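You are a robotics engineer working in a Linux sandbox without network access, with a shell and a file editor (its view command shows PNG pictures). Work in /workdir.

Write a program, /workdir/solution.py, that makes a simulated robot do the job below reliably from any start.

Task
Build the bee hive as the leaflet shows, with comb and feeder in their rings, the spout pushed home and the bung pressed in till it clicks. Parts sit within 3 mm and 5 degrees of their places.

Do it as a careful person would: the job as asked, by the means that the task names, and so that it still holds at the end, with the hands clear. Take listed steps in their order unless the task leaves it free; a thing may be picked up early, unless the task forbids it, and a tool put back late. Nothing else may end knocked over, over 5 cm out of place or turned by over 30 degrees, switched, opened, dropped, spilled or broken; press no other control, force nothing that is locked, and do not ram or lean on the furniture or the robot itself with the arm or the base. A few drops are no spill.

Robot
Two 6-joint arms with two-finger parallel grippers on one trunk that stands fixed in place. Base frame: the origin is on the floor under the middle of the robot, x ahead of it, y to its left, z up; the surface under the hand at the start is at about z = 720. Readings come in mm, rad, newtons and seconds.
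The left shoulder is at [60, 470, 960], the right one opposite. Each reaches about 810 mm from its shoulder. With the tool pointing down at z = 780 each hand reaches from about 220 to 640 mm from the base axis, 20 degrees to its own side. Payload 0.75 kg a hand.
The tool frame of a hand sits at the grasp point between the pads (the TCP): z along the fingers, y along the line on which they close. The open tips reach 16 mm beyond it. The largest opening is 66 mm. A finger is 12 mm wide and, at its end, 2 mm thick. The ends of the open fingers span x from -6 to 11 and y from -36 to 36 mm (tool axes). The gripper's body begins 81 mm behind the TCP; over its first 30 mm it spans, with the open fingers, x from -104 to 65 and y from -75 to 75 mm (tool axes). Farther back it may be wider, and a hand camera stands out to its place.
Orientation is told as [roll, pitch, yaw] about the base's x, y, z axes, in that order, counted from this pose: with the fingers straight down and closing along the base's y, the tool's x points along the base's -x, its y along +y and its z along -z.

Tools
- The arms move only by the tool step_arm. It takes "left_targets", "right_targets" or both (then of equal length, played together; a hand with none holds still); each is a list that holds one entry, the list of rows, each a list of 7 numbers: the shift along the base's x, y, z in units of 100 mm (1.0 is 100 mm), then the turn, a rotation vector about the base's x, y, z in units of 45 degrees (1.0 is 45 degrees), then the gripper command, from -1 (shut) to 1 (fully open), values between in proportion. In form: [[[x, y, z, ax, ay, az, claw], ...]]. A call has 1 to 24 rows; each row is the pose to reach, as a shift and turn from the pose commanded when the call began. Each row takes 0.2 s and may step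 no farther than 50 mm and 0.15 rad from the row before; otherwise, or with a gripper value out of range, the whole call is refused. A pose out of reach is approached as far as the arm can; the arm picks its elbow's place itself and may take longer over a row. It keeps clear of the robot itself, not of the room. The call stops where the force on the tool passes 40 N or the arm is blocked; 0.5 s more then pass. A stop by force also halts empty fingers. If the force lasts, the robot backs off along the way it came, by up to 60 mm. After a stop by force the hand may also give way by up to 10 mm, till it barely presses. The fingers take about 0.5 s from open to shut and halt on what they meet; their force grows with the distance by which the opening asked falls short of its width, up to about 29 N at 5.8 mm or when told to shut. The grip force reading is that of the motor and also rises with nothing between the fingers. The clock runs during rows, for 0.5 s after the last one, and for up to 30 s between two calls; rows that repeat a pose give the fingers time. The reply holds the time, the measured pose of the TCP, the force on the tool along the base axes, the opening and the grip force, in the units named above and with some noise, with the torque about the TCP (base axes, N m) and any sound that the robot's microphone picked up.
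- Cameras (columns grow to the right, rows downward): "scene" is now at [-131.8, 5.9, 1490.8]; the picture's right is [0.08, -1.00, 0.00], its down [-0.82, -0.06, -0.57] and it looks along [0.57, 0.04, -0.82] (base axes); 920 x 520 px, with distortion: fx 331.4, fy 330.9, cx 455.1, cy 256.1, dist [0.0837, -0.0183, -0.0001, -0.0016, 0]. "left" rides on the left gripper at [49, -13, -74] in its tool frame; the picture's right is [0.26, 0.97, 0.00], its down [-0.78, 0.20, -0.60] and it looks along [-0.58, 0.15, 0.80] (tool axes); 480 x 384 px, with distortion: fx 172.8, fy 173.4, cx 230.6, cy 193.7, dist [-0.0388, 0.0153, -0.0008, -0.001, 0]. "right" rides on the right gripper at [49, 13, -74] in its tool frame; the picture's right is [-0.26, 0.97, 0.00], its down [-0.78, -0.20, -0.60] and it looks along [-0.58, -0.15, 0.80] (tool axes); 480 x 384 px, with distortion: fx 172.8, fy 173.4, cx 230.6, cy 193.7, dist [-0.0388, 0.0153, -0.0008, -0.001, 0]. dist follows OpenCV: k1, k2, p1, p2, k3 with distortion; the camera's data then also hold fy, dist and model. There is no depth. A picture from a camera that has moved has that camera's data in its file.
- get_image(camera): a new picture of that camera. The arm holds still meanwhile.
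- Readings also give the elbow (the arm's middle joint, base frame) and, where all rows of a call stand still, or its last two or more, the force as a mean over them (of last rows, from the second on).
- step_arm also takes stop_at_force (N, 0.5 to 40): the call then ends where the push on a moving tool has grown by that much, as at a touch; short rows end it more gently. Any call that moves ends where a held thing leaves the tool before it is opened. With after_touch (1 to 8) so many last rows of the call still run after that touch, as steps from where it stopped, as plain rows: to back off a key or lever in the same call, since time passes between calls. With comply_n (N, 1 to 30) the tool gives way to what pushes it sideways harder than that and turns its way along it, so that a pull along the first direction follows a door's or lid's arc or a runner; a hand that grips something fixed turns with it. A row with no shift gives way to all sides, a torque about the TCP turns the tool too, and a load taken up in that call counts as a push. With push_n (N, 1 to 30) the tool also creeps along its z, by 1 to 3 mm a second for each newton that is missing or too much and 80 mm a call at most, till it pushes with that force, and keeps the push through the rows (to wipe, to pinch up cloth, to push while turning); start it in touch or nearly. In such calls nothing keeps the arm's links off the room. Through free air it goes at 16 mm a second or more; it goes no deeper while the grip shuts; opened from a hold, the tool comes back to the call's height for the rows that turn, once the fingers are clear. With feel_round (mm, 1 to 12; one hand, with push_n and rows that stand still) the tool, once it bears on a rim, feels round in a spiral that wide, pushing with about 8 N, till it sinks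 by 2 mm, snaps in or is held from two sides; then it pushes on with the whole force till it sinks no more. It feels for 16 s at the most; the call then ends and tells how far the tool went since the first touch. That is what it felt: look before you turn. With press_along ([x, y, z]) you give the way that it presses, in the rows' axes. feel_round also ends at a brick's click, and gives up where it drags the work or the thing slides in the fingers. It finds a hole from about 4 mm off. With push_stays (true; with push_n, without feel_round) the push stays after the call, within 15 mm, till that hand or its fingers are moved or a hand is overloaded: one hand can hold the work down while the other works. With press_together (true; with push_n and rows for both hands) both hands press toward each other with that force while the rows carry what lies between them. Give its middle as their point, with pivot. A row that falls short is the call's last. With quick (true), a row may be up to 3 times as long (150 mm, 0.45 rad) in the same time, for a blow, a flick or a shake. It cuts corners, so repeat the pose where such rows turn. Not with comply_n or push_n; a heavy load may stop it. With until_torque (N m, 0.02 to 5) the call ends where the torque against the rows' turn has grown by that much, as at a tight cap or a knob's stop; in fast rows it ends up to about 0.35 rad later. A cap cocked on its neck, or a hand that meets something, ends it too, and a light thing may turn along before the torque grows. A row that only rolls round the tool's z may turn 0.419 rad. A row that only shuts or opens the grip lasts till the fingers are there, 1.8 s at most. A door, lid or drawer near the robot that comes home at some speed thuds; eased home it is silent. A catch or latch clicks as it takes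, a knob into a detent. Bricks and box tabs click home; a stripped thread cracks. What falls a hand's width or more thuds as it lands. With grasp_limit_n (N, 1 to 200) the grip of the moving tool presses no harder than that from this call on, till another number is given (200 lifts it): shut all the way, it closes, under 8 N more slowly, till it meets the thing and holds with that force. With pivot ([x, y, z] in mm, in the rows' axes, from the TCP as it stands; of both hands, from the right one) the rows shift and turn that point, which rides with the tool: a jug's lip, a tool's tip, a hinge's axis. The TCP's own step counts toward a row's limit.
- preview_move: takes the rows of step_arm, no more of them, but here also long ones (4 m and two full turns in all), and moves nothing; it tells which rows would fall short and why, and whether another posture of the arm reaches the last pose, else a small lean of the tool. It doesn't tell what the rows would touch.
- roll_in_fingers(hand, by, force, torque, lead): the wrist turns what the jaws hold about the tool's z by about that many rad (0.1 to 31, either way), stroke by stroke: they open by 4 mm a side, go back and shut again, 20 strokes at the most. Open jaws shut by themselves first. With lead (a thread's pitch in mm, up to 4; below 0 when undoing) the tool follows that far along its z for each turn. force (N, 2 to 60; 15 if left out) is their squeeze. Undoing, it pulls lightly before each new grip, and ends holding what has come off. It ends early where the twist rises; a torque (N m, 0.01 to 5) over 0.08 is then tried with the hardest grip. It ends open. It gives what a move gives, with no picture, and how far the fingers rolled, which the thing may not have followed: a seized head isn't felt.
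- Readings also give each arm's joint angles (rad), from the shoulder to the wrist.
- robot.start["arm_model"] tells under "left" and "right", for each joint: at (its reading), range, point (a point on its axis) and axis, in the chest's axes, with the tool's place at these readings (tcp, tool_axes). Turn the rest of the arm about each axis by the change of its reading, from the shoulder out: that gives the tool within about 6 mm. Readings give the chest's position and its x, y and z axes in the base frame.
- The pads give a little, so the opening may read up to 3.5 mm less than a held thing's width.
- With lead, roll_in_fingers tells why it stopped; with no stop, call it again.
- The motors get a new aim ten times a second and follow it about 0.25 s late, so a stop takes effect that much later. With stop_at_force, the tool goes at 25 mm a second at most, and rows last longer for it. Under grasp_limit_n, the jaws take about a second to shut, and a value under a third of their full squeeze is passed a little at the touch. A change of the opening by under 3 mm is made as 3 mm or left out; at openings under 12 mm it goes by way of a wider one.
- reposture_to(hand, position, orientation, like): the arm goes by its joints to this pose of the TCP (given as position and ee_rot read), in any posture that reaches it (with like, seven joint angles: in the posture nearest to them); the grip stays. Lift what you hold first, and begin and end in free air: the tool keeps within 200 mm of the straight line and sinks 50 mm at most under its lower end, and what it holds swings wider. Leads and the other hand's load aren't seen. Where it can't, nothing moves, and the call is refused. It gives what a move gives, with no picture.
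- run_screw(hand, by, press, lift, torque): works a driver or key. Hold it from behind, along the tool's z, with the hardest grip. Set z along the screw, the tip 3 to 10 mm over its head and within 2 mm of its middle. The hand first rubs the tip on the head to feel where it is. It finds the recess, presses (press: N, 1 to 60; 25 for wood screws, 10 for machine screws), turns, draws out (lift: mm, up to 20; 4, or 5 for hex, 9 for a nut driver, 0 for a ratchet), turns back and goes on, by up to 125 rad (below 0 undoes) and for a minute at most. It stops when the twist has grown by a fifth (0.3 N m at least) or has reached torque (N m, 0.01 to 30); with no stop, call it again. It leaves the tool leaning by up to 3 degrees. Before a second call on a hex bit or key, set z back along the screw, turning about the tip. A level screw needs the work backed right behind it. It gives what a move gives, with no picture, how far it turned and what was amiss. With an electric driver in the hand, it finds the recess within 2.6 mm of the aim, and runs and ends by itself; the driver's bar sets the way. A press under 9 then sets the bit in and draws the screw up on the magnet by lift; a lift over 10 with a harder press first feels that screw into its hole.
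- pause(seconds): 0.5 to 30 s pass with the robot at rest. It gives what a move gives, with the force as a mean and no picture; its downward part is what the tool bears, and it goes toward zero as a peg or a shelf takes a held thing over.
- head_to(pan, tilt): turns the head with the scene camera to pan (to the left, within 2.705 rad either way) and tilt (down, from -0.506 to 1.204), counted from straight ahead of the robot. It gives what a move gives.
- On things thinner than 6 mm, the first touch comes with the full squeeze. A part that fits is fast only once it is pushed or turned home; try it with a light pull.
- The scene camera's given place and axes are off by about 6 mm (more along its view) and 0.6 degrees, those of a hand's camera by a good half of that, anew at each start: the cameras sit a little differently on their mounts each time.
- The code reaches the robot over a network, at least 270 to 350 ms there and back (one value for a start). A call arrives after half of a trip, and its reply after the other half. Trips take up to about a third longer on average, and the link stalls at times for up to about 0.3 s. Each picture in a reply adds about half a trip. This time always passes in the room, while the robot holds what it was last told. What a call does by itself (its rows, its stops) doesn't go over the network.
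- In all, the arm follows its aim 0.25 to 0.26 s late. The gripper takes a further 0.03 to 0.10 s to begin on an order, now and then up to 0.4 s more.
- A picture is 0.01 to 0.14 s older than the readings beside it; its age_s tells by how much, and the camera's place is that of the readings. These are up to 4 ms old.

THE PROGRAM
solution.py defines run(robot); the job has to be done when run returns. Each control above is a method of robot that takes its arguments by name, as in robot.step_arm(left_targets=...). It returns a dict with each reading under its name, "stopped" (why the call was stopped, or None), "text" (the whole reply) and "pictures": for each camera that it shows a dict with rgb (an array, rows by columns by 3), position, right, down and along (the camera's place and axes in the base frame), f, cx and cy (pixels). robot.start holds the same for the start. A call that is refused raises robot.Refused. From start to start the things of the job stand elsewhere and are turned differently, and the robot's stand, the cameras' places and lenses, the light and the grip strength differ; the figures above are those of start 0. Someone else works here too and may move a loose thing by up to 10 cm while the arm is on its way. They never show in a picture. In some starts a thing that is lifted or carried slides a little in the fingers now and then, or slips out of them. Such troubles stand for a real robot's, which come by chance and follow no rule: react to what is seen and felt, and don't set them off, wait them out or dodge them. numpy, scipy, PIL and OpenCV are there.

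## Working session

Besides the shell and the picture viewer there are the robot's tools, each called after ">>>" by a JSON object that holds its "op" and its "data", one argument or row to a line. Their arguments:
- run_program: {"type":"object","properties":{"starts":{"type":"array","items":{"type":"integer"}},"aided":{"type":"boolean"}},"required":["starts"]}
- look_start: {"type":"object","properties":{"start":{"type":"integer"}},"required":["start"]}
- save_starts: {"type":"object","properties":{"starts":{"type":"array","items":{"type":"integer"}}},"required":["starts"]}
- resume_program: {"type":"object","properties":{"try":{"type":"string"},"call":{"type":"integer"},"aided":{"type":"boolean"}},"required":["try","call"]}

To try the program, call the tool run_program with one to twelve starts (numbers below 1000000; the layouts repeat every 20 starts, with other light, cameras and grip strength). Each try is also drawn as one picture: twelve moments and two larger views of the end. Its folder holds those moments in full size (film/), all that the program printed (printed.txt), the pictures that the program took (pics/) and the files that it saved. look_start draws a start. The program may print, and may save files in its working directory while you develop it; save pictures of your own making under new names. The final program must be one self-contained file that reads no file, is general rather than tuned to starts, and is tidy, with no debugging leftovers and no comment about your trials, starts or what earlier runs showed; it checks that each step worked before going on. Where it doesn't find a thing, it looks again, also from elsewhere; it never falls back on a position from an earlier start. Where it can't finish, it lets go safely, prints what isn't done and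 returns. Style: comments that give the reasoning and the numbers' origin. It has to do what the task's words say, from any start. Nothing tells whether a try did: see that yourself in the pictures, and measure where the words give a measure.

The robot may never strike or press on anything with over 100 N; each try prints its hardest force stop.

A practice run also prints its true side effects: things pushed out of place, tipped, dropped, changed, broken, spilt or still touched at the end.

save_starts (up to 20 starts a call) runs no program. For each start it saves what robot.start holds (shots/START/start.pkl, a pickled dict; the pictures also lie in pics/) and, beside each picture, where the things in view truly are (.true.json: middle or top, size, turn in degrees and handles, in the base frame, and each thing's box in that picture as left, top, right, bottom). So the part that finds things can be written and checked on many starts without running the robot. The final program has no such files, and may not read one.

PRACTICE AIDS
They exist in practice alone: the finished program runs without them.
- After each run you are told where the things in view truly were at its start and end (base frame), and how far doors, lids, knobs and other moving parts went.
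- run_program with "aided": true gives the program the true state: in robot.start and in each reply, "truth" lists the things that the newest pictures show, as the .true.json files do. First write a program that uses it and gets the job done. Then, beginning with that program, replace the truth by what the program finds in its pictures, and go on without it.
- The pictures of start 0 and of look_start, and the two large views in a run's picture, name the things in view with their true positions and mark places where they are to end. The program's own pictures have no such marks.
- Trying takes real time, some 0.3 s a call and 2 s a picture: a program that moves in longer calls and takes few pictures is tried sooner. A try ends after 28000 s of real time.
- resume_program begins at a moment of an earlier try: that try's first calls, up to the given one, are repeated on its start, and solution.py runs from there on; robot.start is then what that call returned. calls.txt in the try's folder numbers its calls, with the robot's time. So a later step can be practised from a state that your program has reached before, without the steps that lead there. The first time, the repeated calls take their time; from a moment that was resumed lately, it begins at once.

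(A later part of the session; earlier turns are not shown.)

View /workdir/dev/v.png

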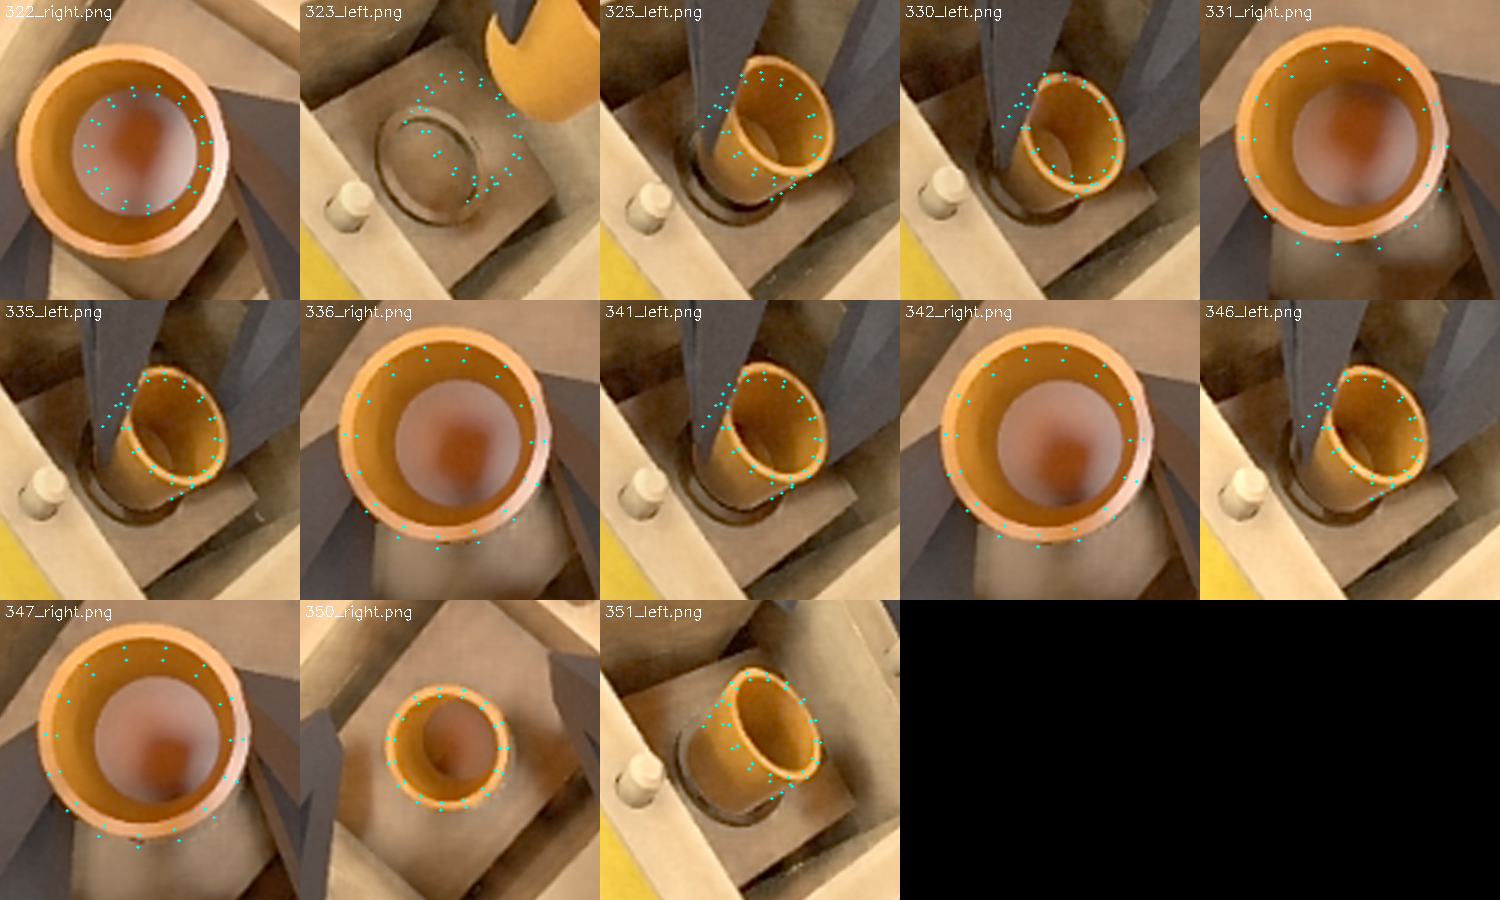

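```bash
cd /workdir/dev; cat > m13.py <<'E'
"""m13.py BATCH..: true and estimated height of the feeder while it is centred"""
from lib import *
def things(e):
    tr=e['rep'].get('truth')
    if not tr: return []
    t=tr['things'] if isinstance(tr,dict) and 'things' in tr else tr
    return [x for v in t.values() for x in (v['things'] if isinstance(v,dict) else v)] if isinstance(t,dict) else t
for b in sys.argv[1:]:
  for d in sorted(glob.glob(f'/workdir/runs/{b}_*')):
    R=Run(os.path.basename(d)); calls={e['n']:e for e in R.log if e['kind']=='call'}; rows=[]; last=None
    for e in R.tracks:
        if e['name']!='feeder' or e['n']==last: continue
        w=R.world(e)
        if w.parent.get('second yellow frame')!='first yellow frame': continue
        off=(inv(w.pose('second yellow frame')@shift(0,0,5))@w.pose('feeder'))[:3,3]
        if norm(off)>7: continue
        t=[x for x in things(calls[e['n']]) if 'feeder' in x['name']]; last=e['n']
        rows.append(('%.1f'%off[2])+('/%.1f'%(t[0]['centre'][2]-910) if t else '/?')+('' if w.parent['feeder'] in SIDES else '*'))
    print(d[-12:],' '.join(rows))
E
python3 m13.py 051 055 058
```

```text
051_start400 0.5/0.0 0.1/0.0 2.1/2.0 2.1/2.0 3.2/3.0 3.2/3.0 0.7/0.0 0.6/0.0 -0.2/0.0* 0.4/0.0*
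051_start401 0.3/0.0 1.4/0.0 0.7/0.0 1.2/0.0 1.0/0.0 1.5/1.0 1.9/1.0 2.1/1.0 1.2/0.0* 0.9/0.0*
051_start402 1.0/0.0 0.8/0.0 0.7/1.0 1.0/1.0 1.5/1.0 1.3/1.0 2.1/1.0 1.7/1.0 1.2/0.0* 0.4/0.0*
051_start403 0.1/0.0 0.5/0.0 1.0/0.0 1.0/0.0 1.0/0.0 0.9/0.0 0.6/0.0* 1.0/0.0*
051_start404 0.2/0.0 -0.2/0.0 1.1/1.0 0.9/1.0 1.9/2.0 2.0/2.0 2.5/0.0* 1.3/0.0*
051_start405 -0.1/0.0 0.5/0.0 0.7/0.0 0.9/0.0 1.6/2.0 2.0/2.0 2.4/2.0 3.1/3.0 2.8/0.0* 1.5/0.0*
051_start406 5.4/5.0 0.2/0.0 -0.4/0.0 1.0/2.0 1.7/2.0 2.4/2.0 2.7/3.0 3.8/0.0* 2.5/0.0*
051_start407 6.2/6.0 1.5/2.0 2.8/2.0 1.9/2.0 2.4/2.0 4.2/4.0 4.8/4.0 1.5/2.0 2.2/2.0 -1.9/0.0* -0.2/0.0*
051_start408 0.3/0.0 0.9/0.0 1.9/2.0 2.1/2.0 2.3/0.0* 0.9/0.0*
051_start409 0.4/0.0 1.4/0.0 3.5/3.0 4.5/4.0 4.2/0.0* 2.3/0.0*
051_start410 0.7/0.0 1.2/0.0 1.4/0.0 1.6/0.0 1.7/0.0 1.6/0.0 1.2/0.0* 0.7/0.0*
051_start411 0.3/0.0 0.0/0.0 3.3/3.0 3.2/3.0 0.6/0.0 0.7/0.0 1.7/1.0 1.3/1.0 1.8/0.0* 1.0/0.0*
055_start333 0.2/0.0 0.3/0.0 0.8/1.0 1.0/1.0 0.7/0.0 0.2/0.0 1.0/1.0 1.7/2.0 2.2/0.0* 1.2/0.0*
055_start353 0.4/0.0 0.6/0.0 1.0/1.0 1.0/1.0 0.9/1.0 0.8/1.0 1.1/1.0 1.1/1.0 1.2/0.0* 1.0/0.0*
055_start380 5.9/5.0 0.7/0.0 1.5/0.0 1.0/0.0 1.0/0.0 0.9/0.0 1.0/1.0 1.3/1.0 1.2/1.0 1.6/0.0* 0.6/0.0*
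055_start384 0.5/0.0 0.6/0.0 1.7/1.0 1.4/1.0 2.6/2.0 2.2/2.0 1.0/1.0 0.8/1.0 0.8/0.0* 0.8/0.0*
055_start396 0.2/0.0 1.5/0.0 2.8/3.0 3.5/3.0 1.9/2.0 2.4/2.0 3.1/3.0 3.8/3.0 2.9/0.0* 1.7/0.0*
055_start412 1.0/0.0 0.6/0.0 1.0/0.0 0.8/0.0 1.1/0.0 0.9/0.0 0.9/0.0 1.0/0.0 0.8/0.0* 0.3/0.0*
055_start413 0.6/0.0 1.2/0.0 0.9/0.0 0.9/0.0 -0.1/0.0* 1.0/0.0*
055_start414 0.5/0.0 0.5/0.0 0.9/0.0 0.9/0.0 1.3/0.0* 0.6/0.0*
055_start415 3.8/3.0 0.5/0.0 0.9/0.0 1.0/0.0 2.1/0.0 1.2/0.0 1.4/0.0 1.3/0.0 1.4/0.0 0.5/0.0* 0.3/0.0*
055_start416 
055_start417 0.1/0.0 1.0/0.0 1.0/1.0 1.6/1.0 1.0/1.0 1.2/1.0 0.8/1.0 1.3/1.0 0.8/0.0* 0.5/0.0*
055_start418 0.4/0.0 0.6/0.0 0.7/0.0 0.5/0.0 0.1/0.0 0.5/1.0 1.8/0.0* 1.2/0.0*
058_start425 0.2/0.0 0.4/0.0 1.9/1.0 1.9/2.0 2.1/1.0 2.0/1.0 0.7/0.0 0.6/0.0 0.3/0.0* 0.4/0.0*
```

```bash
cd /workdir/dev; cat > t.py <<'E'
from ed import *
sub('g_job.py','''        Each camera measures best across its view, so both look. Together they err by some 0.5 mm.
''','''        Each camera measures best across its view, so both look. Together they err by some 0.5 mm.
        The arm may overshoot by 2 or 3 mm, and the part then catch on the ring's rim.
''')
sub('g_job.py','''self.tool_at(name, 1.5), world.pose(name)[:3, 3], (0.35, 0.35, 1.2))''','''self.tool_at(name, 1), world.pose(name)[:3, 3], (0.35, 0.35, 1.2))''')
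sub('g_job.py','''            if norm(((world.pose(name) - self.seat(name))[:3, 3] - aside)[:2]) < 0.6:
                return
''','''            if self.seated(name) and norm(((world.pose(name) - self.seat(name))[:3, 3] - aside)[:2]) < 0.6:
                break
        if not self.seated(name):
            self.lower(side, name)
''')
E
python3 t.py; cat m11.py; for s in 400 405 406 407 409; do python3 mk.py 9 051_start$s 9; done; python3 mk.py 9 051_start409 9
```

```text
"""offsets from the floor's axis and from the part below, last truth seen"""
from lib import *
Zs={762:'comb',781:'blue',834:'green',876:'y1',916:'y2',910:'feeder',947:'lid',949:'bung'}
for group in (['04[3-8]'],['049'],['051']):
    D={z:[] for z in Zs}
    for d in sorted(glob.glob('/workdir/runs/%s*/log.pkl'%group[0])):
        log=pickle.load(open(d,'rb')); last={}
        for e in log:
            if e['kind']=='call' and e['rep'].get('truth'):
                lv={round(t['centre'][2]):(np.array(t['centre'],float),t['yaw']) for t in e['rep']['truth'] if t['name'] in NAMES and 'board' not in t['name'] and t['name'] not in('entrance spout',)}
                if 738 in lv:
                    F=pose(p=lv[738][0])@turn(Z,lv[738][1])@shift(0,15,0)
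                    for z in Zs:
                        if z in lv and norm(apply(inv(F),lv[z][0])[:2])<8: last[z]=apply(inv(F),lv[z][0])[:2]
        for z in last: D[z].append(last[z])
    print(group)
    for z in Zs:
        B=np.array(D[z])
        if len(B): print('  ',Zs[z],len(B),'mean',B.mean(0),'rms %.2f'%np.sqrt((B**2).sum(1).mean()),'top',np.sort(norm(B))[::-1][:5])
resume 051_start400 call 273
resume 051_start405 call 284
resume 051_start406 call 270
resume 051_start407 call 297
resume 051_start409 call 310
resume 051_start409 call 310
```

```bash
cd /workdir/dev; cp -r ../src ../src_041; python3 mk.py
```

```text
(no output)
```

>>> {"op": "run_program", "data": {
  "starts": [431,432,433,434,435,436,437,438,439,440,441,442],
  "aided": true
}}

```text
start 431: the program ran to its end; ended at 880 s after 386 calls; force stops 0; side effects: none; picture: runs/059_start431/film.png
truly, at the start (base frame, mm): hive floor middle [549.0, -8.0, 738.0], turned 87.0 degrees; wax comb middle [591.0, 303.0, 744.0], turned 57.0 degrees; blue brood frame middle [536.0, 427.0, 761.0], turned -85.0 degrees; entrance spout middle [422.0, 162.0, 739.0], turned -85.0 degrees; green riser frame middle [584.0, 171.0, 756.0], turned -85.0 degrees; yellow honey frame middle [506.0, -248.0, 753.0], turned 179.0 degrees; yellow honey frame middle [413.0, -402.0, 753.0], turned -88.0 degrees; orange feeder middle [417.0, -86.0, 734.0], turned 120.0 degrees; hive lid middle [572.0, -489.0, 742.0], turned -10.0 degrees; cork bung middle [636.0, -128.0, 734.0], turned 94.0 degrees; brood board middle [502.0, 244.0, 735.0], turned -85.0 degrees; honey board middle [494.0, -320.0, 735.0], turned -88.0 degrees
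truly, at the end (base frame, mm): hive floor middle [408.0, -27.0, 738.0], turned -152.0 degrees; blue brood frame middle [415.0, -41.0, 781.0], turned -152.0 degrees; entrance spout middle [382.0, 19.0, 768.0], turned -151.0 degrees; green riser frame middle [414.0, -41.0, 834.0], turned -152.0 degrees; yellow honey frame middle [414.0, -41.0, 916.0], turned -153.0 degrees; yellow honey frame middle [415.0, -41.0, 876.0], turned 28.0 degrees; hive lid middle [414.0, -41.0, 947.0], turned 27.0 degrees; cork bung middle [414.0, -41.0, 949.0], turned 92.0 degrees; corn mill crank middle [510.0, -729.0, 905.0], turned to -0.0 degrees (shut 0.0, open 360.0); honey board middle [494.0, -320.0, 735.0], turned -88.0 degrees
truly, parts that move: corn mill crank turns from 0 (shut) to 360 (open) degrees: -0 at the start, -0 to -0 on the way, -0 at the end
Setback: the right arm stopped in row 24 (right hand): the held thing left the tool; the commanded pose is now the measured one
The hive is built.
real 1509 s, cpu 115 s, calls 386 | [385]   miss bung [-0.1  0.1 -0.3] 0.26

start 432: the program ran to its end; ended at 871 s after 391 calls; force stops 0; side effects: none; picture: runs/059_start432/film.png
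truly, at the start (base frame, mm): hive floor middle [553.0, -52.0, 738.0], turned -80.0 degrees; wax comb middle [628.0, 259.0, 744.0], turned 99.0 degrees; blue brood frame middle [411.0, 363.0, 762.0], turned 93.0 degrees; entrance spout middle [425.0, 121.0, 739.0], turned -91.0 degrees; green riser frame middle [587.0, 113.0, 756.0], turned -91.0 degrees; yellow honey frame middle [402.0, -293.0, 753.0], turned 161.0 degrees; yellow honey frame middle [398.0, -559.0, 753.0], turned 87.0 degrees; orange feeder middle [366.0, -121.0, 734.0], turned 28.0 degrees; hive lid middle [563.0, -482.0, 744.0], turned -90.0 degrees; cork bung middle [565.0, -191.0, 734.0], turned -162.0 degrees; brood board middle [513.0, 194.0, 735.0], turned -91.0 degrees; honey board middle [488.0, -402.0, 735.0], turned -90.0 degrees
truly, at the end (base frame, mm): hive floor middle [403.0, -93.0, 738.0], turned -149.0 degrees; blue brood frame middle [410.0, -105.0, 781.0], turned -149.0 degrees; entrance spout middle [374.0, -47.0, 768.0], turned -149.0 degrees; green riser frame middle [410.0, -105.0, 834.0], turned -149.0 degrees; yellow honey frame middle [410.0, -105.0, 876.0], turned -148.0 degrees; yellow honey frame middle [411.0, -105.0, 916.0], turned -148.0 degrees; hive lid middle [411.0, -105.0, 947.0], turned 32.0 degrees; cork bung middle [411.0, -105.0, 949.0], turned -160.0 degrees; corn mill crank middle [510.0, -779.0, 905.0], turned to -0.0 degrees (shut 0.0, open 360.0); honey board middle [488.0, -402.0, 735.0], turned -90.0 degrees
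truly, parts that move: corn mill crank turns from 0 (shut) to 360 (open) degrees: -0 at the start, -0 to -0 on the way, -0 at the end
The hive is built.
real 1460 s, cpu 107 s, calls 391 | [390]   miss bung [ 0.1  0.  -0.5] 0.30

start 433: the program ran to its end; ended at 971 s after 418 calls; force stops 0; side effects: none; picture: runs/059_start433/film.png
truly, at the start (base frame, mm): hive floor middle [414.0, -176.0, 738.0], turned 90.0 degrees; wax comb middle [523.0, 247.0, 744.0], turned -92.0 degrees; blue brood frame middle [341.0, 245.0, 763.0], turned -70.0 degrees; entrance spout middle [364.0, 50.0, 739.0], turned -88.0 degrees; green riser frame middle [526.0, 50.0, 756.0], turned -88.0 degrees; yellow honey frame middle [494.0, -348.0, 753.0], turned -84.0 degrees; yellow honey frame middle [351.0, -580.0, 753.0], turned 119.0 degrees; orange feeder middle [389.0, -382.0, 742.0], turned -119.0 degrees; hive lid middle [511.0, -508.0, 744.0], turned -84.0 degrees; cork bung middle [297.0, -143.0, 734.0], turned 76.0 degrees; brood board middle [449.0, 128.0, 735.0], turned -88.0 degrees; honey board middle [428.0, -436.0, 735.0], turned -84.0 degrees
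truly, at the end (base frame, mm): hive floor middle [349.0, -142.0, 738.0], turned -148.0 degrees; blue brood frame middle [357.0, -154.0, 781.0], turned -148.0 degrees; entrance spout middle [321.0, -96.0, 768.0], turned -148.0 degrees; green riser frame middle [357.0, -154.0, 834.0], turned -148.0 degrees; yellow honey frame middle [358.0, -155.0, 916.0], turned 31.0 degrees; yellow honey frame middle [357.0, -155.0, 876.0], turned -148.0 degrees; hive lid middle [358.0, -155.0, 947.0], turned 31.0 degrees; cork bung middle [358.0, -155.0, 949.0], turned 56.0 degrees; honey board middle [428.0, -436.0, 735.0], turned -84.0 degrees; corn mill crank middle [460.0, -829.0, 905.0], turned to -0.0 degrees (shut 0.0, open 360.0)
truly, parts that move: corn mill crank turns from 0 (shut) to 360 (open) degrees: -0 at the start, -0 to -0 on the way, -0 at the end
Setback: the second yellow frame slips from the fingers
Setback: the right arm stopped in row 5 (right hand): the held thing left the tool; the commanded pose is now the measured one
The hive is built.
real 1602 s, cpu 117 s, calls 418 | [417]   miss bung [-0.1  0.1 -0.2] 0.14

start 434: the program ran to its end; ended at 919 s after 391 calls; force stops 0; side effects: none; picture: runs/059_start434/film.png
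truly, at the start (base frame, mm): hive floor middle [511.0, 11.0, 738.0], turned 142.0 degrees; wax comb middle [615.0, 410.0, 744.0], turned -91.0 degrees; blue brood frame middle [491.0, 430.0, 763.0], turned 74.0 degrees; entrance spout middle [450.0, 258.0, 739.0], turned -91.0 degrees; green riser frame middle [605.0, 220.0, 756.0], turned 85.0 degrees; yellow honey frame middle [492.0, -217.0, 753.0], turned -36.0 degrees; yellow honey frame middle [431.0, -408.0, 753.0], turned -139.0 degrees; orange feeder middle [373.0, 30.0, 734.0], turned 90.0 degrees; hive lid middle [625.0, -426.0, 743.0], turned 11.0 degrees; cork bung middle [374.0, 86.0, 734.0], turned 54.0 degrees; brood board middle [539.0, 332.0, 735.0], turned -91.0 degrees; honey board middle [545.0, -265.0, 735.0], turned -90.0 degrees
truly, at the end (base frame, mm): hive floor middle [458.0, 43.0, 738.0], turned -145.0 degrees; blue brood frame middle [466.0, 31.0, 781.0], turned -145.0 degrees; entrance spout middle [427.0, 88.0, 768.0], turned -145.0 degrees; green riser frame middle [466.0, 32.0, 834.0], turned 35.0 degrees; yellow honey frame middle [466.0, 31.0, 876.0], turned 35.0 degrees; yellow honey frame middle [466.0, 31.0, 916.0], turned 35.0 degrees; hive lid middle [466.0, 30.0, 947.0], turned 35.0 degrees; cork bung middle [466.0, 30.0, 949.0], turned 94.0 degrees; corn mill crank middle [560.0, -679.0, 905.0], turned to -0.0 degrees (shut 0.0, open 360.0)
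truly, parts that move: corn mill crank turns from 0 (shut) to 360 (open) degrees: -0 at the start, -0 to -0 on the way, -0 at the end
The hive is built.
real 1516 s, cpu 116 s, calls 391 | [390]   miss bung [ 0.1 -0.1 -0.4] 0.17

start 435: the program ran to its end; ended at 843 s after 379 calls; force stops 0; side effects: none; picture: runs/059_start435/film.png
truly, at the start (base frame, mm): hive floor middle [487.0, -39.0, 738.0], turned 60.0 degrees; wax comb middle [596.0, 345.0, 744.0], turned 102.0 degrees; blue brood frame middle [377.0, 354.0, 763.0], turned 82.0 degrees; entrance spout middle [413.0, 171.0, 739.0], turned -95.0 degrees; green riser frame middle [534.0, 182.0, 756.0], turned -71.0 degrees; yellow honey frame middle [569.0, -243.0, 753.0], turned -91.0 degrees; yellow honey frame middle [370.0, -353.0, 753.0], turned -20.0 degrees; orange feeder middle [368.0, -225.0, 742.0], turned 84.0 degrees; hive lid middle [566.0, -403.0, 744.0], turned -91.0 degrees; cork bung middle [343.0, -134.0, 734.0], turned -167.0 degrees; honey board middle [493.0, -322.0, 735.0], turned -91.0 degrees; brood board middle [505.0, 239.0, 735.0], turned -95.0 degrees
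truly, at the end (base frame, mm): hive floor middle [417.0, -35.0, 738.0], turned -153.0 degrees; blue brood frame middle [424.0, -49.0, 781.0], turned -153.0 degrees; entrance spout middle [393.0, 12.0, 768.0], turned -154.0 degrees; green riser frame middle [424.0, -49.0, 834.0], turned -153.0 degrees; yellow honey frame middle [425.0, -49.0, 916.0], turned 27.0 degrees; yellow honey frame middle [425.0, -49.0, 876.0], turned 27.0 degrees; hive lid middle [426.0, -49.0, 947.0], turned 27.0 degrees; cork bung middle [426.0, -49.0, 949.0], turned -148.0 degrees; corn mill crank middle [510.0, -729.0, 905.0], turned to -0.0 degrees (shut 0.0, open 360.0); honey board middle [493.0, -322.0, 735.0], turned -91.0 degrees
truly, parts that move: corn mill crank turns from 0 (shut) to 360 (open) degrees: -0 at the start, -0 to -0 on the way, -0 at the end
The hive is built.
real 1518 s, cpu 104 s, calls 379 | [378]   miss bung [ 0.   0.  -0.3] 0.16

start 436: the program ran to its end; ended at 800 s after 354 calls; force stops 0; side effects: none; picture: runs/059_start436/film.png
truly, at the start (base frame, mm): hive floor middle [542.0, 76.0, 738.0], turned -97.0 degrees; wax comb middle [585.0, 377.0, 744.0], turned 110.0 degrees; blue brood frame middle [463.0, 426.0, 763.0], turned 6.0 degrees; entrance spout middle [382.0, 264.0, 739.0], turned -95.0 degrees; green riser frame middle [497.0, 267.0, 756.0], turned 84.0 degrees; yellow honey frame middle [563.0, -100.0, 753.0], turned 157.0 degrees; yellow honey frame middle [390.0, -316.0, 753.0], turned -94.0 degrees; orange feeder middle [415.0, -164.0, 742.0], turned 168.0 degrees; hive lid middle [589.0, -348.0, 742.0], turned -168.0 degrees; cork bung middle [306.0, -128.0, 734.0], turned -55.0 degrees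; honey board middle [505.0, -175.0, 735.0], turned -92.0 degrees; brood board middle [475.0, 331.0, 735.0], turned -95.0 degrees
truly, at the end (base frame, mm): hive floor middle [398.0, 86.0, 738.0], turned -132.0 degrees; blue brood frame middle [408.0, 76.0, 781.0], turned -132.0 degrees; entrance spout middle [357.0, 122.0, 768.0], turned -132.0 degrees; green riser frame middle [408.0, 76.0, 834.0], turned 48.0 degrees; yellow honey frame middle [408.0, 76.0, 876.0], turned -132.0 degrees; yellow honey frame middle [407.0, 76.0, 916.0], turned -132.0 degrees; orange feeder middle [406.0, 76.0, 910.0], turned -97.0 degrees; hive lid middle [598.0, -346.0, 754.0], turned -170.0 degrees; cork bung middle [306.0, -128.0, 734.0], turned -55.0 degrees; honey board middle [506.0, -175.0, 735.0], turned -92.0 degrees; corn mill crank middle [510.0, -629.0, 905.0], turned to -0.0 degrees (shut 0.0, open 360.0); bee hive leaflet middle [815.0, 59.0, 853.0], turned -80.0 degrees; brood board middle [475.0, 332.0, 735.0], turned -96.0 degrees
truly, parts that move: corn mill crank turns from 0 (shut) to 360 (open) degrees: -0 at the start, -0 to -0 on the way, -0 at the end
Setback: the left arm stopped in row 14 (left hand): the held thing left the tool; the commanded pose is now the measured one
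Setback: no clear way for the right arm
Setback: no clear way for the right arm
Setback: no clear way for the right arm
Setback: no clear way for the right arm
Setback: no clear way for the right arm
Setback: no clear way for the right arm
Setback: no clear way for the right arm
Not done: the lid, the bung
real 1356 s, cpu 105 s, calls 354 | [354] SETBACK no clear way for the right arm

start 437: the program ran to its end; ended at 843 s after 368 calls; force stops 0; side effects: none; picture: runs/059_start437/film.png
truly, at the start (base frame, mm): hive floor middle [507.0, -79.0, 738.0], turned 89.0 degrees; wax comb middle [578.0, 233.0, 744.0], turned -5.0 degrees; blue brood frame middle [472.0, 339.0, 763.0], turned 2.0 degrees; entrance spout middle [387.0, 139.0, 739.0], turned -97.0 degrees; green riser frame middle [494.0, 92.0, 756.0], turned -103.0 degrees; yellow honey frame middle [566.0, -299.0, 753.0], turned -90.0 degrees; yellow honey frame middle [386.0, -448.0, 753.0], turned -38.0 degrees; orange feeder middle [646.0, -158.0, 734.0], turned 102.0 degrees; hive lid middle [567.0, -459.0, 744.0], turned -90.0 degrees; cork bung middle [447.0, -191.0, 734.0], turned 49.0 degrees; brood board middle [482.0, 204.0, 735.0], turned -97.0 degrees; honey board middle [492.0, -379.0, 735.0], turned -90.0 degrees
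truly, at the end (base frame, mm): hive floor middle [404.0, -77.0, 738.0], turned -141.0 degrees; blue brood frame middle [413.0, -88.0, 781.0], turned -141.0 degrees; entrance spout middle [370.0, -35.0, 768.0], turned -141.0 degrees; green riser frame middle [413.0, -88.0, 834.0], turned -141.0 degrees; yellow honey frame middle [414.0, -87.0, 916.0], turned 40.0 degrees; yellow honey frame middle [413.0, -88.0, 876.0], turned 39.0 degrees; hive lid middle [413.0, -87.0, 947.0], turned -140.0 degrees; cork bung middle [413.0, -87.0, 949.0], turned -6.0 degrees; corn mill crank middle [510.0, -779.0, 905.0], turned to -0.0 degrees (shut 0.0, open 360.0); honey board middle [492.0, -379.0, 735.0], turned -90.0 degrees
truly, parts that move: corn mill crank turns from 0 (shut) to 360 (open) degrees: -0 at the start, -0 to -0 on the way, -0 at the end
The hive is built.
real 1464 s, cpu 113 s, calls 368 | [367]   miss bung [ 0.  -0.1 -0.3] 0.61

start 438: the program ran to its end; ended at 821 s after 366 calls; force stops 0; side effects: none; picture: runs/059_start438/film.png
truly, at the start (base frame, mm): hive floor middle [420.0, -157.0, 738.0], turned 106.0 degrees; wax comb middle [540.0, 239.0, 744.0], turned 83.0 degrees; blue brood frame middle [408.0, 266.0, 763.0], turned 56.0 degrees; entrance spout middle [341.0, 70.0, 739.0], turned -99.0 degrees; green riser frame middle [475.0, 32.0, 756.0], turned -1.0 degrees; yellow honey frame middle [507.0, -368.0, 753.0], turned -91.0 degrees; yellow honey frame middle [348.0, -591.0, 753.0], turned -164.0 degrees; orange feeder middle [296.0, -336.0, 742.0], turned -108.0 degrees; hive lid middle [504.0, -528.0, 744.0], turned -91.0 degrees; cork bung middle [581.0, -207.0, 734.0], turned -175.0 degrees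; brood board middle [439.0, 130.0, 735.0], turned -99.0 degrees; honey board middle [430.0, -447.0, 735.0], turned -91.0 degrees
truly, at the end (base frame, mm): hive floor middle [351.0, -148.0, 738.0], turned -156.0 degrees; blue brood frame middle [357.0, -162.0, 781.0], turned -156.0 degrees; entrance spout middle [328.0, -99.0, 768.0], turned -156.0 degrees; green riser frame middle [356.0, -161.0, 834.0], turned -156.0 degrees; yellow honey frame middle [357.0, -161.0, 916.0], turned 24.0 degrees; yellow honey frame middle [357.0, -161.0, 876.0], turned -156.0 degrees; hive lid middle [358.0, -160.0, 947.0], turned 24.0 degrees; cork bung middle [358.0, -160.0, 949.0], turned -121.0 degrees; honey board middle [430.0, -447.0, 735.0], turned -91.0 degrees; corn mill crank middle [460.0, -829.0, 905.0], turned to -0.0 degrees (shut 0.0, open 360.0)
truly, parts that move: corn mill crank turns from 0 (shut) to 360 (open) degrees: -0 at the start, -0 to -0 on the way, -0 at the end
The hive is built.
real 1469 s, cpu 101 s, calls 366 | [365]   miss bung [ 0.  -0.  -0.4] 0.03

start 439: the program ran to its end; ended at 878 s after 397 calls; force stops 0; side effects: none; picture: runs/059_start439/film.png
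truly, at the start (base frame, mm): hive floor middle [541.0, 11.0, 738.0], turned 91.0 degrees; wax comb middle [598.0, 307.0, 744.0], turned -166.0 degrees; blue brood frame middle [427.0, 382.0, 763.0], turned -18.0 degrees; entrance spout middle [399.0, 187.0, 739.0], turned -93.0 degrees; green riser frame middle [561.0, 174.0, 756.0], turned -93.0 degrees; yellow honey frame middle [570.0, -235.0, 753.0], turned -90.0 degrees; yellow honey frame middle [382.0, -481.0, 752.0], turned 134.0 degrees; orange feeder middle [423.0, -94.0, 734.0], turned 43.0 degrees; hive lid middle [569.0, -420.0, 744.0], turned -179.0 degrees; cork bung middle [587.0, -97.0, 734.0], turned 142.0 degrees; honey board middle [495.0, -315.0, 735.0], turned -90.0 degrees; brood board middle [490.0, 257.0, 735.0], turned -93.0 degrees
truly, at the end (base frame, mm): hive floor middle [406.0, -26.0, 738.0], turned -142.0 degrees; blue brood frame middle [414.0, -38.0, 781.0], turned -142.0 degrees; entrance spout middle [372.0, 17.0, 767.0], turned -143.0 degrees; green riser frame middle [414.0, -38.0, 834.0], turned -142.0 degrees; yellow honey frame middle [415.0, -37.0, 916.0], turned 38.0 degrees; yellow honey frame middle [414.0, -37.0, 876.0], turned -142.0 degrees; hive lid middle [415.0, -37.0, 947.0], turned -142.0 degrees; cork bung middle [415.0, -37.0, 949.0], turned 141.0 degrees; corn mill crank middle [510.0, -729.0, 905.0], turned to -0.0 degrees (shut 0.0, open 360.0); honey board middle [495.0, -315.0, 735.0], turned -90.0 degrees
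truly, parts that move: corn mill crank turns from 0 (shut) to 360 (open) degrees: -0 at the start, -0 to -0 on the way, -0 at the end
The hive is built.
real 1558 s, cpu 114 s, calls 397 | [396]   miss bung [-0.1 -0.  -0.5] 0.20

start 440: the program ran to its end; ended at 936 s after 410 calls; force stops 0; side effects: none; picture: runs/059_start440/film.png
truly, at the start (base frame, mm): hive floor middle [509.0, 54.0, 738.0], turned 38.0 degrees; wax comb middle [581.0, 379.0, 744.0], turned 74.0 degrees; blue brood frame middle [426.0, 515.0, 762.0], turned 117.0 degrees; entrance spout middle [403.0, 266.0, 739.0], turned -92.0 degrees; green riser frame middle [565.0, 257.0, 756.0], turned -92.0 degrees; yellow honey frame middle [557.0, -146.0, 753.0], turned -89.0 degrees; yellow honey frame middle [402.0, -309.0, 753.0], turned -89.0 degrees; orange feeder middle [348.0, 23.0, 734.0], turned -127.0 degrees; hive lid middle [558.0, -346.0, 744.0], turned -101.0 degrees; cork bung middle [333.0, -184.0, 742.0], turned -111.0 degrees; honey board middle [483.0, -227.0, 735.0], turned -89.0 degrees; brood board middle [492.0, 339.0, 735.0], turned -92.0 degrees
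truly, at the end (base frame, mm): hive floor middle [402.0, 68.0, 738.0], turned -142.0 degrees; blue brood frame middle [411.0, 56.0, 781.0], turned -142.0 degrees; entrance spout middle [368.0, 110.0, 767.0], turned -142.0 degrees; green riser frame middle [410.0, 56.0, 834.0], turned -142.0 degrees; yellow honey frame middle [410.0, 57.0, 876.0], turned 38.0 degrees; yellow honey frame middle [410.0, 57.0, 916.0], turned -142.0 degrees; hive lid middle [410.0, 58.0, 947.0], turned -142.0 degrees; cork bung middle [410.0, 58.0, 949.0], turned 68.0 degrees; corn mill crank middle [510.0, -629.0, 905.0], turned to -0.0 degrees (shut 0.0, open 360.0); brood board middle [492.0, 340.0, 735.0], turned -92.0 degrees
truly, parts that move: corn mill crank turns from 0 (shut) to 360 (open) degrees: -0 at the start, -0 to -0 on the way, -0 at the end
The hive is built.
real 1609 s, cpu 121 s, calls 410 | [409]   miss bung [ 0.1  0.1 -0.4] 0.18

start 441: the program ran to its end; ended at 1185 s after 519 calls; force stops 0; side effects: none; picture: runs/059_start441/film.png
truly, at the start (base frame, mm): hive floor middle [513.0, -39.0, 738.0], turned -90.0 degrees; wax comb middle [577.0, 289.0, 744.0], turned 177.0 degrees; blue brood frame middle [421.0, 400.0, 761.0], turned 111.0 degrees; entrance spout middle [379.0, 148.0, 739.0], turned -91.0 degrees; green riser frame middle [513.0, 139.0, 756.0], turned 154.0 degrees; yellow honey frame middle [540.0, -197.0, 753.0], turned 88.0 degrees; yellow honey frame middle [384.0, -314.0, 753.0], turned 95.0 degrees; orange feeder middle [648.0, -96.0, 734.0], turned 117.0 degrees; hive lid middle [426.0, -479.0, 743.0], turned -82.0 degrees; cork bung middle [393.0, -95.0, 734.0], turned -122.0 degrees; brood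 board middle [468.0, 221.0, 735.0], turned -91.0 degrees; honey board middle [488.0, -315.0, 735.0], turned -92.0 degrees
truly, at the end (base frame, mm): hive floor middle [387.0, -30.0, 738.0], turned -151.0 degrees; blue brood frame middle [394.0, -43.0, 781.0], turned -151.0 degrees; entrance spout middle [360.0, 17.0, 768.0], turned -151.0 degrees; green riser frame middle [393.0, -43.0, 834.0], turned -151.0 degrees; yellow honey frame middle [393.0, -42.0, 876.0], turned 29.0 degrees; yellow honey frame middle [394.0, -42.0, 916.0], turned -151.0 degrees; hive lid middle [394.0, -41.0, 947.0], turned -151.0 degrees; cork bung middle [394.0, -41.0, 949.0], turned -139.0 degrees; corn mill crank middle [510.0, -729.0, 905.0], turned to -0.0 degrees (shut 0.0, open 360.0); honey board middle [488.0, -315.0, 735.0], turned -92.0 degrees
truly, parts that move: corn mill crank turns from 0 (shut) to 360 (open) degrees: -0 at the start, -0 to -0 on the way, -0 at the end
Setback: the left arm stopped in row 17 (left hand): the held thing left the tool; the commanded pose is now the measured one
Setback: the right arm stopped in row 6 (right hand): the held thing left the tool; the commanded pose is now the measured one
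Setback: the right arm stopped in row 5 (right hand): the held thing left the tool; the commanded pose is now the measured one
The hive is built.
real 1943 s, cpu 169 s, calls 519 | [518]   miss bung [ 0.2 -0.2 -0.3] 0.27

start 442: the program ran to its end; ended at 1004 s after 438 calls; force stops 0; side effects: none; picture: runs/059_start442/film.png
truly, at the start (base frame, mm): hive floor middle [477.0, -47.0, 738.0], turned -110.0 degrees; wax comb middle [585.0, 309.0, 744.0], turned 74.0 degrees; blue brood frame middle [397.0, 325.0, 763.0], turned 44.0 degrees; entrance spout middle [402.0, 201.0, 739.0], turned -97.0 degrees; green riser frame middle [562.0, 177.0, 756.0], turned -97.0 degrees; yellow honey frame middle [553.0, -234.0, 753.0], turned -85.0 degrees; yellow honey frame middle [386.0, -498.0, 752.0], turned 6.0 degrees; orange feeder middle [612.0, -111.0, 734.0], turned -74.0 degrees; hive lid middle [566.0, -393.0, 744.0], turned -85.0 degrees; cork bung middle [393.0, -237.0, 742.0], turned -70.0 degrees; honey board middle [485.0, -319.0, 735.0], turned -85.0 degrees; brood board middle [497.0, 266.0, 735.0], turned -97.0 degrees
truly, at the end (base frame, mm): hive floor middle [339.0, -80.0, 738.0], turned -176.0 degrees; blue brood frame middle [340.0, -95.0, 781.0], turned -175.0 degrees; entrance spout middle [334.0, -26.0, 768.0], turned -175.0 degrees; green riser frame middle [340.0, -94.0, 834.0], turned -175.0 degrees; yellow honey frame middle [339.0, -94.0, 876.0], turned 5.0 degrees; yellow honey frame middle [340.0, -94.0, 916.0], turned 5.0 degrees; hive lid middle [340.0, -94.0, 947.0], turned 5.0 degrees; cork bung middle [340.0, -94.0, 949.0], turned 30.0 degrees; corn mill crank middle [510.0, -729.0,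 905.0], turned to -0.0 degrees (shut 0.0, open 360.0); honey board middle [485.0, -319.0, 735.0], turned -85.0 degrees
truly, parts that move: corn mill crank turns from 0 (shut) to 360 (open) degrees: -0 at the start, -0 to -0 on the way, -0 at the end
Setback: the left arm cannot go straight there
Setback: the left arm stopped in row 12 (left hand): the held thing left the tool; the commanded pose is now the measured one
The hive is built.
real 1828 s, cpu 130 s, calls 438 | [437]   miss bung [-0.  -0.1 -0.3] 0.08
```

```bash
cd /workdir; cp dev/final_040.py solution.py; cd dev; python3 m13.py 059; ./n.sh 059_start436 325 360 all | cut -c1-170; python3 k52.py 059_start436 335 356 right | cut -c1-170; python3 k54.py 059_start436 300 360 lid
```

```text
059_start431 0.2/0.0 1.3/0.0 0.8/0.0 0.7/0.0 -2.1/0.0* -0.9/0.0*
059_start432 0.5/0.0 0.5/0.0 1.5/2.0 1.7/2.0 1.8/2.0 1.7/2.0 -0.1/0.0 0.2/0.0 -0.5/0.0* -0.0/0.0*
059_start433 0.7/0.0 -0.1/0.0 -0.1/0.0 -0.4/0.0 0.2/1.0 -0.1/1.0 0.5/1.0 0.2/1.0 0.9/0.0* 1.1/0.0*
059_start434 4.3/3.0 1.0/0.0 0.8/0.0 2.2/2.0 2.2/2.0 0.7/0.0 0.7/0.0 -3.0/0.0* -1.0/0.0*
059_start435 0.3/0.0 1.0/0.0 0.8/0.0 0.8/0.0 1.0/0.0 0.8/0.0 0.9/0.0 1.0/0.0 -0.5/0.0* 0.1/0.0*
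059_start436 1.6/1.0 1.8/1.0 1.2/0.0 0.7/0.0 1.3/0.0* 0.7/0.0*
059_start437 -0.0/0.0 0.8/0.0 1.5/1.0 1.7/1.0 1.2/1.0 1.6/1.0 1.1/0.0* 1.2/0.0*
059_start438 0.5/0.0 0.1/0.0 0.4/0.0 0.1/0.0 -0.5/0.0* -0.3/0.0*
059_start439 0.8/0.0 0.0/0.0 1.1/0.0 0.6/0.0 0.7/0.0 0.6/0.0 1.5/1.0 1.1/1.0 1.6/0.0* 0.8/0.0*
059_start440 0.4/0.0 1.9/0.0 1.7/0.0 1.6/0.0 1.0/0.0 1.0/0.0 0.7/0.0 0.7/0.0 0.1/0.0* 0.2/0.0*
059_start441 4.6/3.0 4.1/5.0 0.3/1.0 1.1/1.0 1.9/2.0 2.2/2.0 1.9/2.0 2.4/2.0 0.4/1.0 0.5/1.0 0.3/0.0* 0.4/0.0*
059_start442 0.9/0.0 0.4/0.0 0.9/0.0 0.7/0.0 0.9/0.0 0.6/0.0 0.7/0.0 0.8/0.0 0.6/0.0* 0.3/0.0*
[326]   track right lid ok met 0.58 sc 0.70 sh 0.93 chi 1 r [0.5 0.  0.4] [ 0.3 -0.2 -0.1]
[326]   miss lid [-189.5 -419.8 -206.2] 36.63
[326] plan lid right 0.26 G [ 3. 49. 34.] z [ 0.  0. -1.] goal [ 590. -347.  726.]
[326] plan lid right 3.68 G [-8. 49. 29.] z [ 0.77 -0.   -0.64] goal [407.  76. 932.]
[328]   track right lid ok met 0.51 sc 0.75 sh 0.73 chi 1 r [-0.   0.4  0.7] [-0.1 -0.1 -0.1]
[330]   settle right True [ 0.7  0.  -0.6]
[334]   settle right False [ 1.9 -0.5 -0.1]
[335] grip right (0, 200) 17.40 32.60
[337]   track right lid ok met 0.46 sc 0.67 sh 0.61 chi 3 r [-2.1  0.4 -0.5] [ 0.2 -0.4 -0.2]
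[339]   track left second yellow frame ok met 0.54 sc 0.35 sh 0.88 chi 2 r [-0.5 -0.  -0.7] [ 0.   0.5 -0.2]
[339]   track left first yellow frame ok met 0.43 sc 0.11 sh 0.30 chi 8 r [-1.2  0.4 -3.2] [-0.4  0.9 -0.3]
[339]   track left green frame ok met 0.54 sc 0.05 sh 0.38 chi 7 r [-0.2 -0.9  1.1] [-0.7  1.2  0.4]
[339] SETBACK no clear way for the right arm
[340] SETBACK no clear way for the right arm
[344]   track right lid ok met 0.46 sc 0.70 sh 0.61 chi 0 r [ 0.2  0.  -0.2] [-0.2  0.1 -0. ]
[347] grip right (30.9,) 30.10 0.00
[348] SETBACK no clear way for the right arm
[349] SETBACK no clear way for the right arm
[349] SETBACK no clear way for the right arm
[350] SETBACK no clear way for the right arm
[350] SETBACK no clear way for the right arm
[351] SETBACK no clear way for the right arm
[351] SETBACK no clear way for the right arm
[352] SETBACK no clear way for the right arm
[352] SETBACK no clear way for the right arm
[353] SETBACK no clear way for the right arm
[353] SETBACK no clear way for the right arm
[354] SETBACK no clear way for the right arm
335 step_arm (3, array([ 0.,  0.,  0.,  0.,  0.,  0., -1.])) [576.4, -310.2, 758.7] [-1.4, -0.4, 4.1] 17.4 None
336 step_arm (5, array([ 2.2,  0.4, 37.6,  0.1, -1.4,  0.1, -1. ])) [577.1, -309.2, 783.5] [2.2, 0.0, -4.3] 17.4 None
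337 get_image None None None None None
338 step_arm None [576.8, -309.4, 783.9] [1.5, 0.8, -4.3] 17.4 None
339 get_image None None None None None
340 step_arm None [576.7, -309.7, 784.5] [2.1, -0.1, -3.4] 17.4 None
341 pause None [576.7, -309.7, 784.7] [1.9, 0.9, -3.5] 17.4 None
342 step_arm (6, array([-1.5,  1. , 41.2,  0.2,  0.1,  0.4, -1. ])) [578.4, -309.6, 822.6] [2.7, -0.2, -4.1] 17.4 None
343 step_arm (4, array([  4.4,   4.7, -46.1,  -0.3,   0.2,  -0.1,  -1. ])) [579.0, -308.7, 784.7] [-2.3, -1.3, 0.9] 17.4 None
344 get_image None None None None None
345 step_arm (4, array([ -0.1,  -0.3, -17.2,   0. ,   0.1,  -0.1,  -1. ])) [581.0, -307.0, 773.5] [-4.4, -2.3, 4.3] 17.4 None
346 step_arm (7, array([  1. ,  -7.1, -12.1,  -0.1,   0.2,  -0.9,  -1. ])) [584.0, -305.9, 770.4] [-9.6, -1.0, 12.7] 17.4 None
347 step_arm (3, array([ 0. ,  0. ,  0. ,  0. ,  0. ,  0. , -0.1])) [584.2, -305.0, 769.7] [-5.7, 0.1, 8.9] 30.1 None
348 step_arm (5, array([ 0.4,  3.2, 48.2,  0.4, -1.3,  0.2, -0.1])) [582.5, -306.2, 800.3] [2.3, 1.1, -3.9] 30.4 None
349 step_arm None [582.4, -306.4, 800.4] [2.8, 1.6, -2.8] 30.4 None
350 step_arm None [582.2, -306.5, 800.5] [2.7, 1.2, -3.7] 30.4 None
351 step_arm None [582.1, -306.6, 800.6] [1.7, 0.3, -2.4] 30.4 None
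352 step_arm None [582.0, -306.7, 800.6] [2.2, 0.6, -1.7] 30.4 None
353 step_arm None [581.9, -306.8, 800.7] [1.4, 1.1, -2.4] 30.4 None
354 step_arm None [581.8, -306.9, 800.9] [2.0, 0.5, -1.5] 30.4 None
300 hive lid [589.0, -348.0, 742.0] -168 [125.0, 125.0, 32.0]
337 hive lid [590.0, -348.0, 767.0] -168 [125.0, 125.0, 32.0]
339 hive lid [589.0, -349.0, 767.0] -168 [125.0, 125.0, 32.0]
344 hive lid [592.0, -348.0, 768.0] -169 [125.0, 125.0, 32.0]
```

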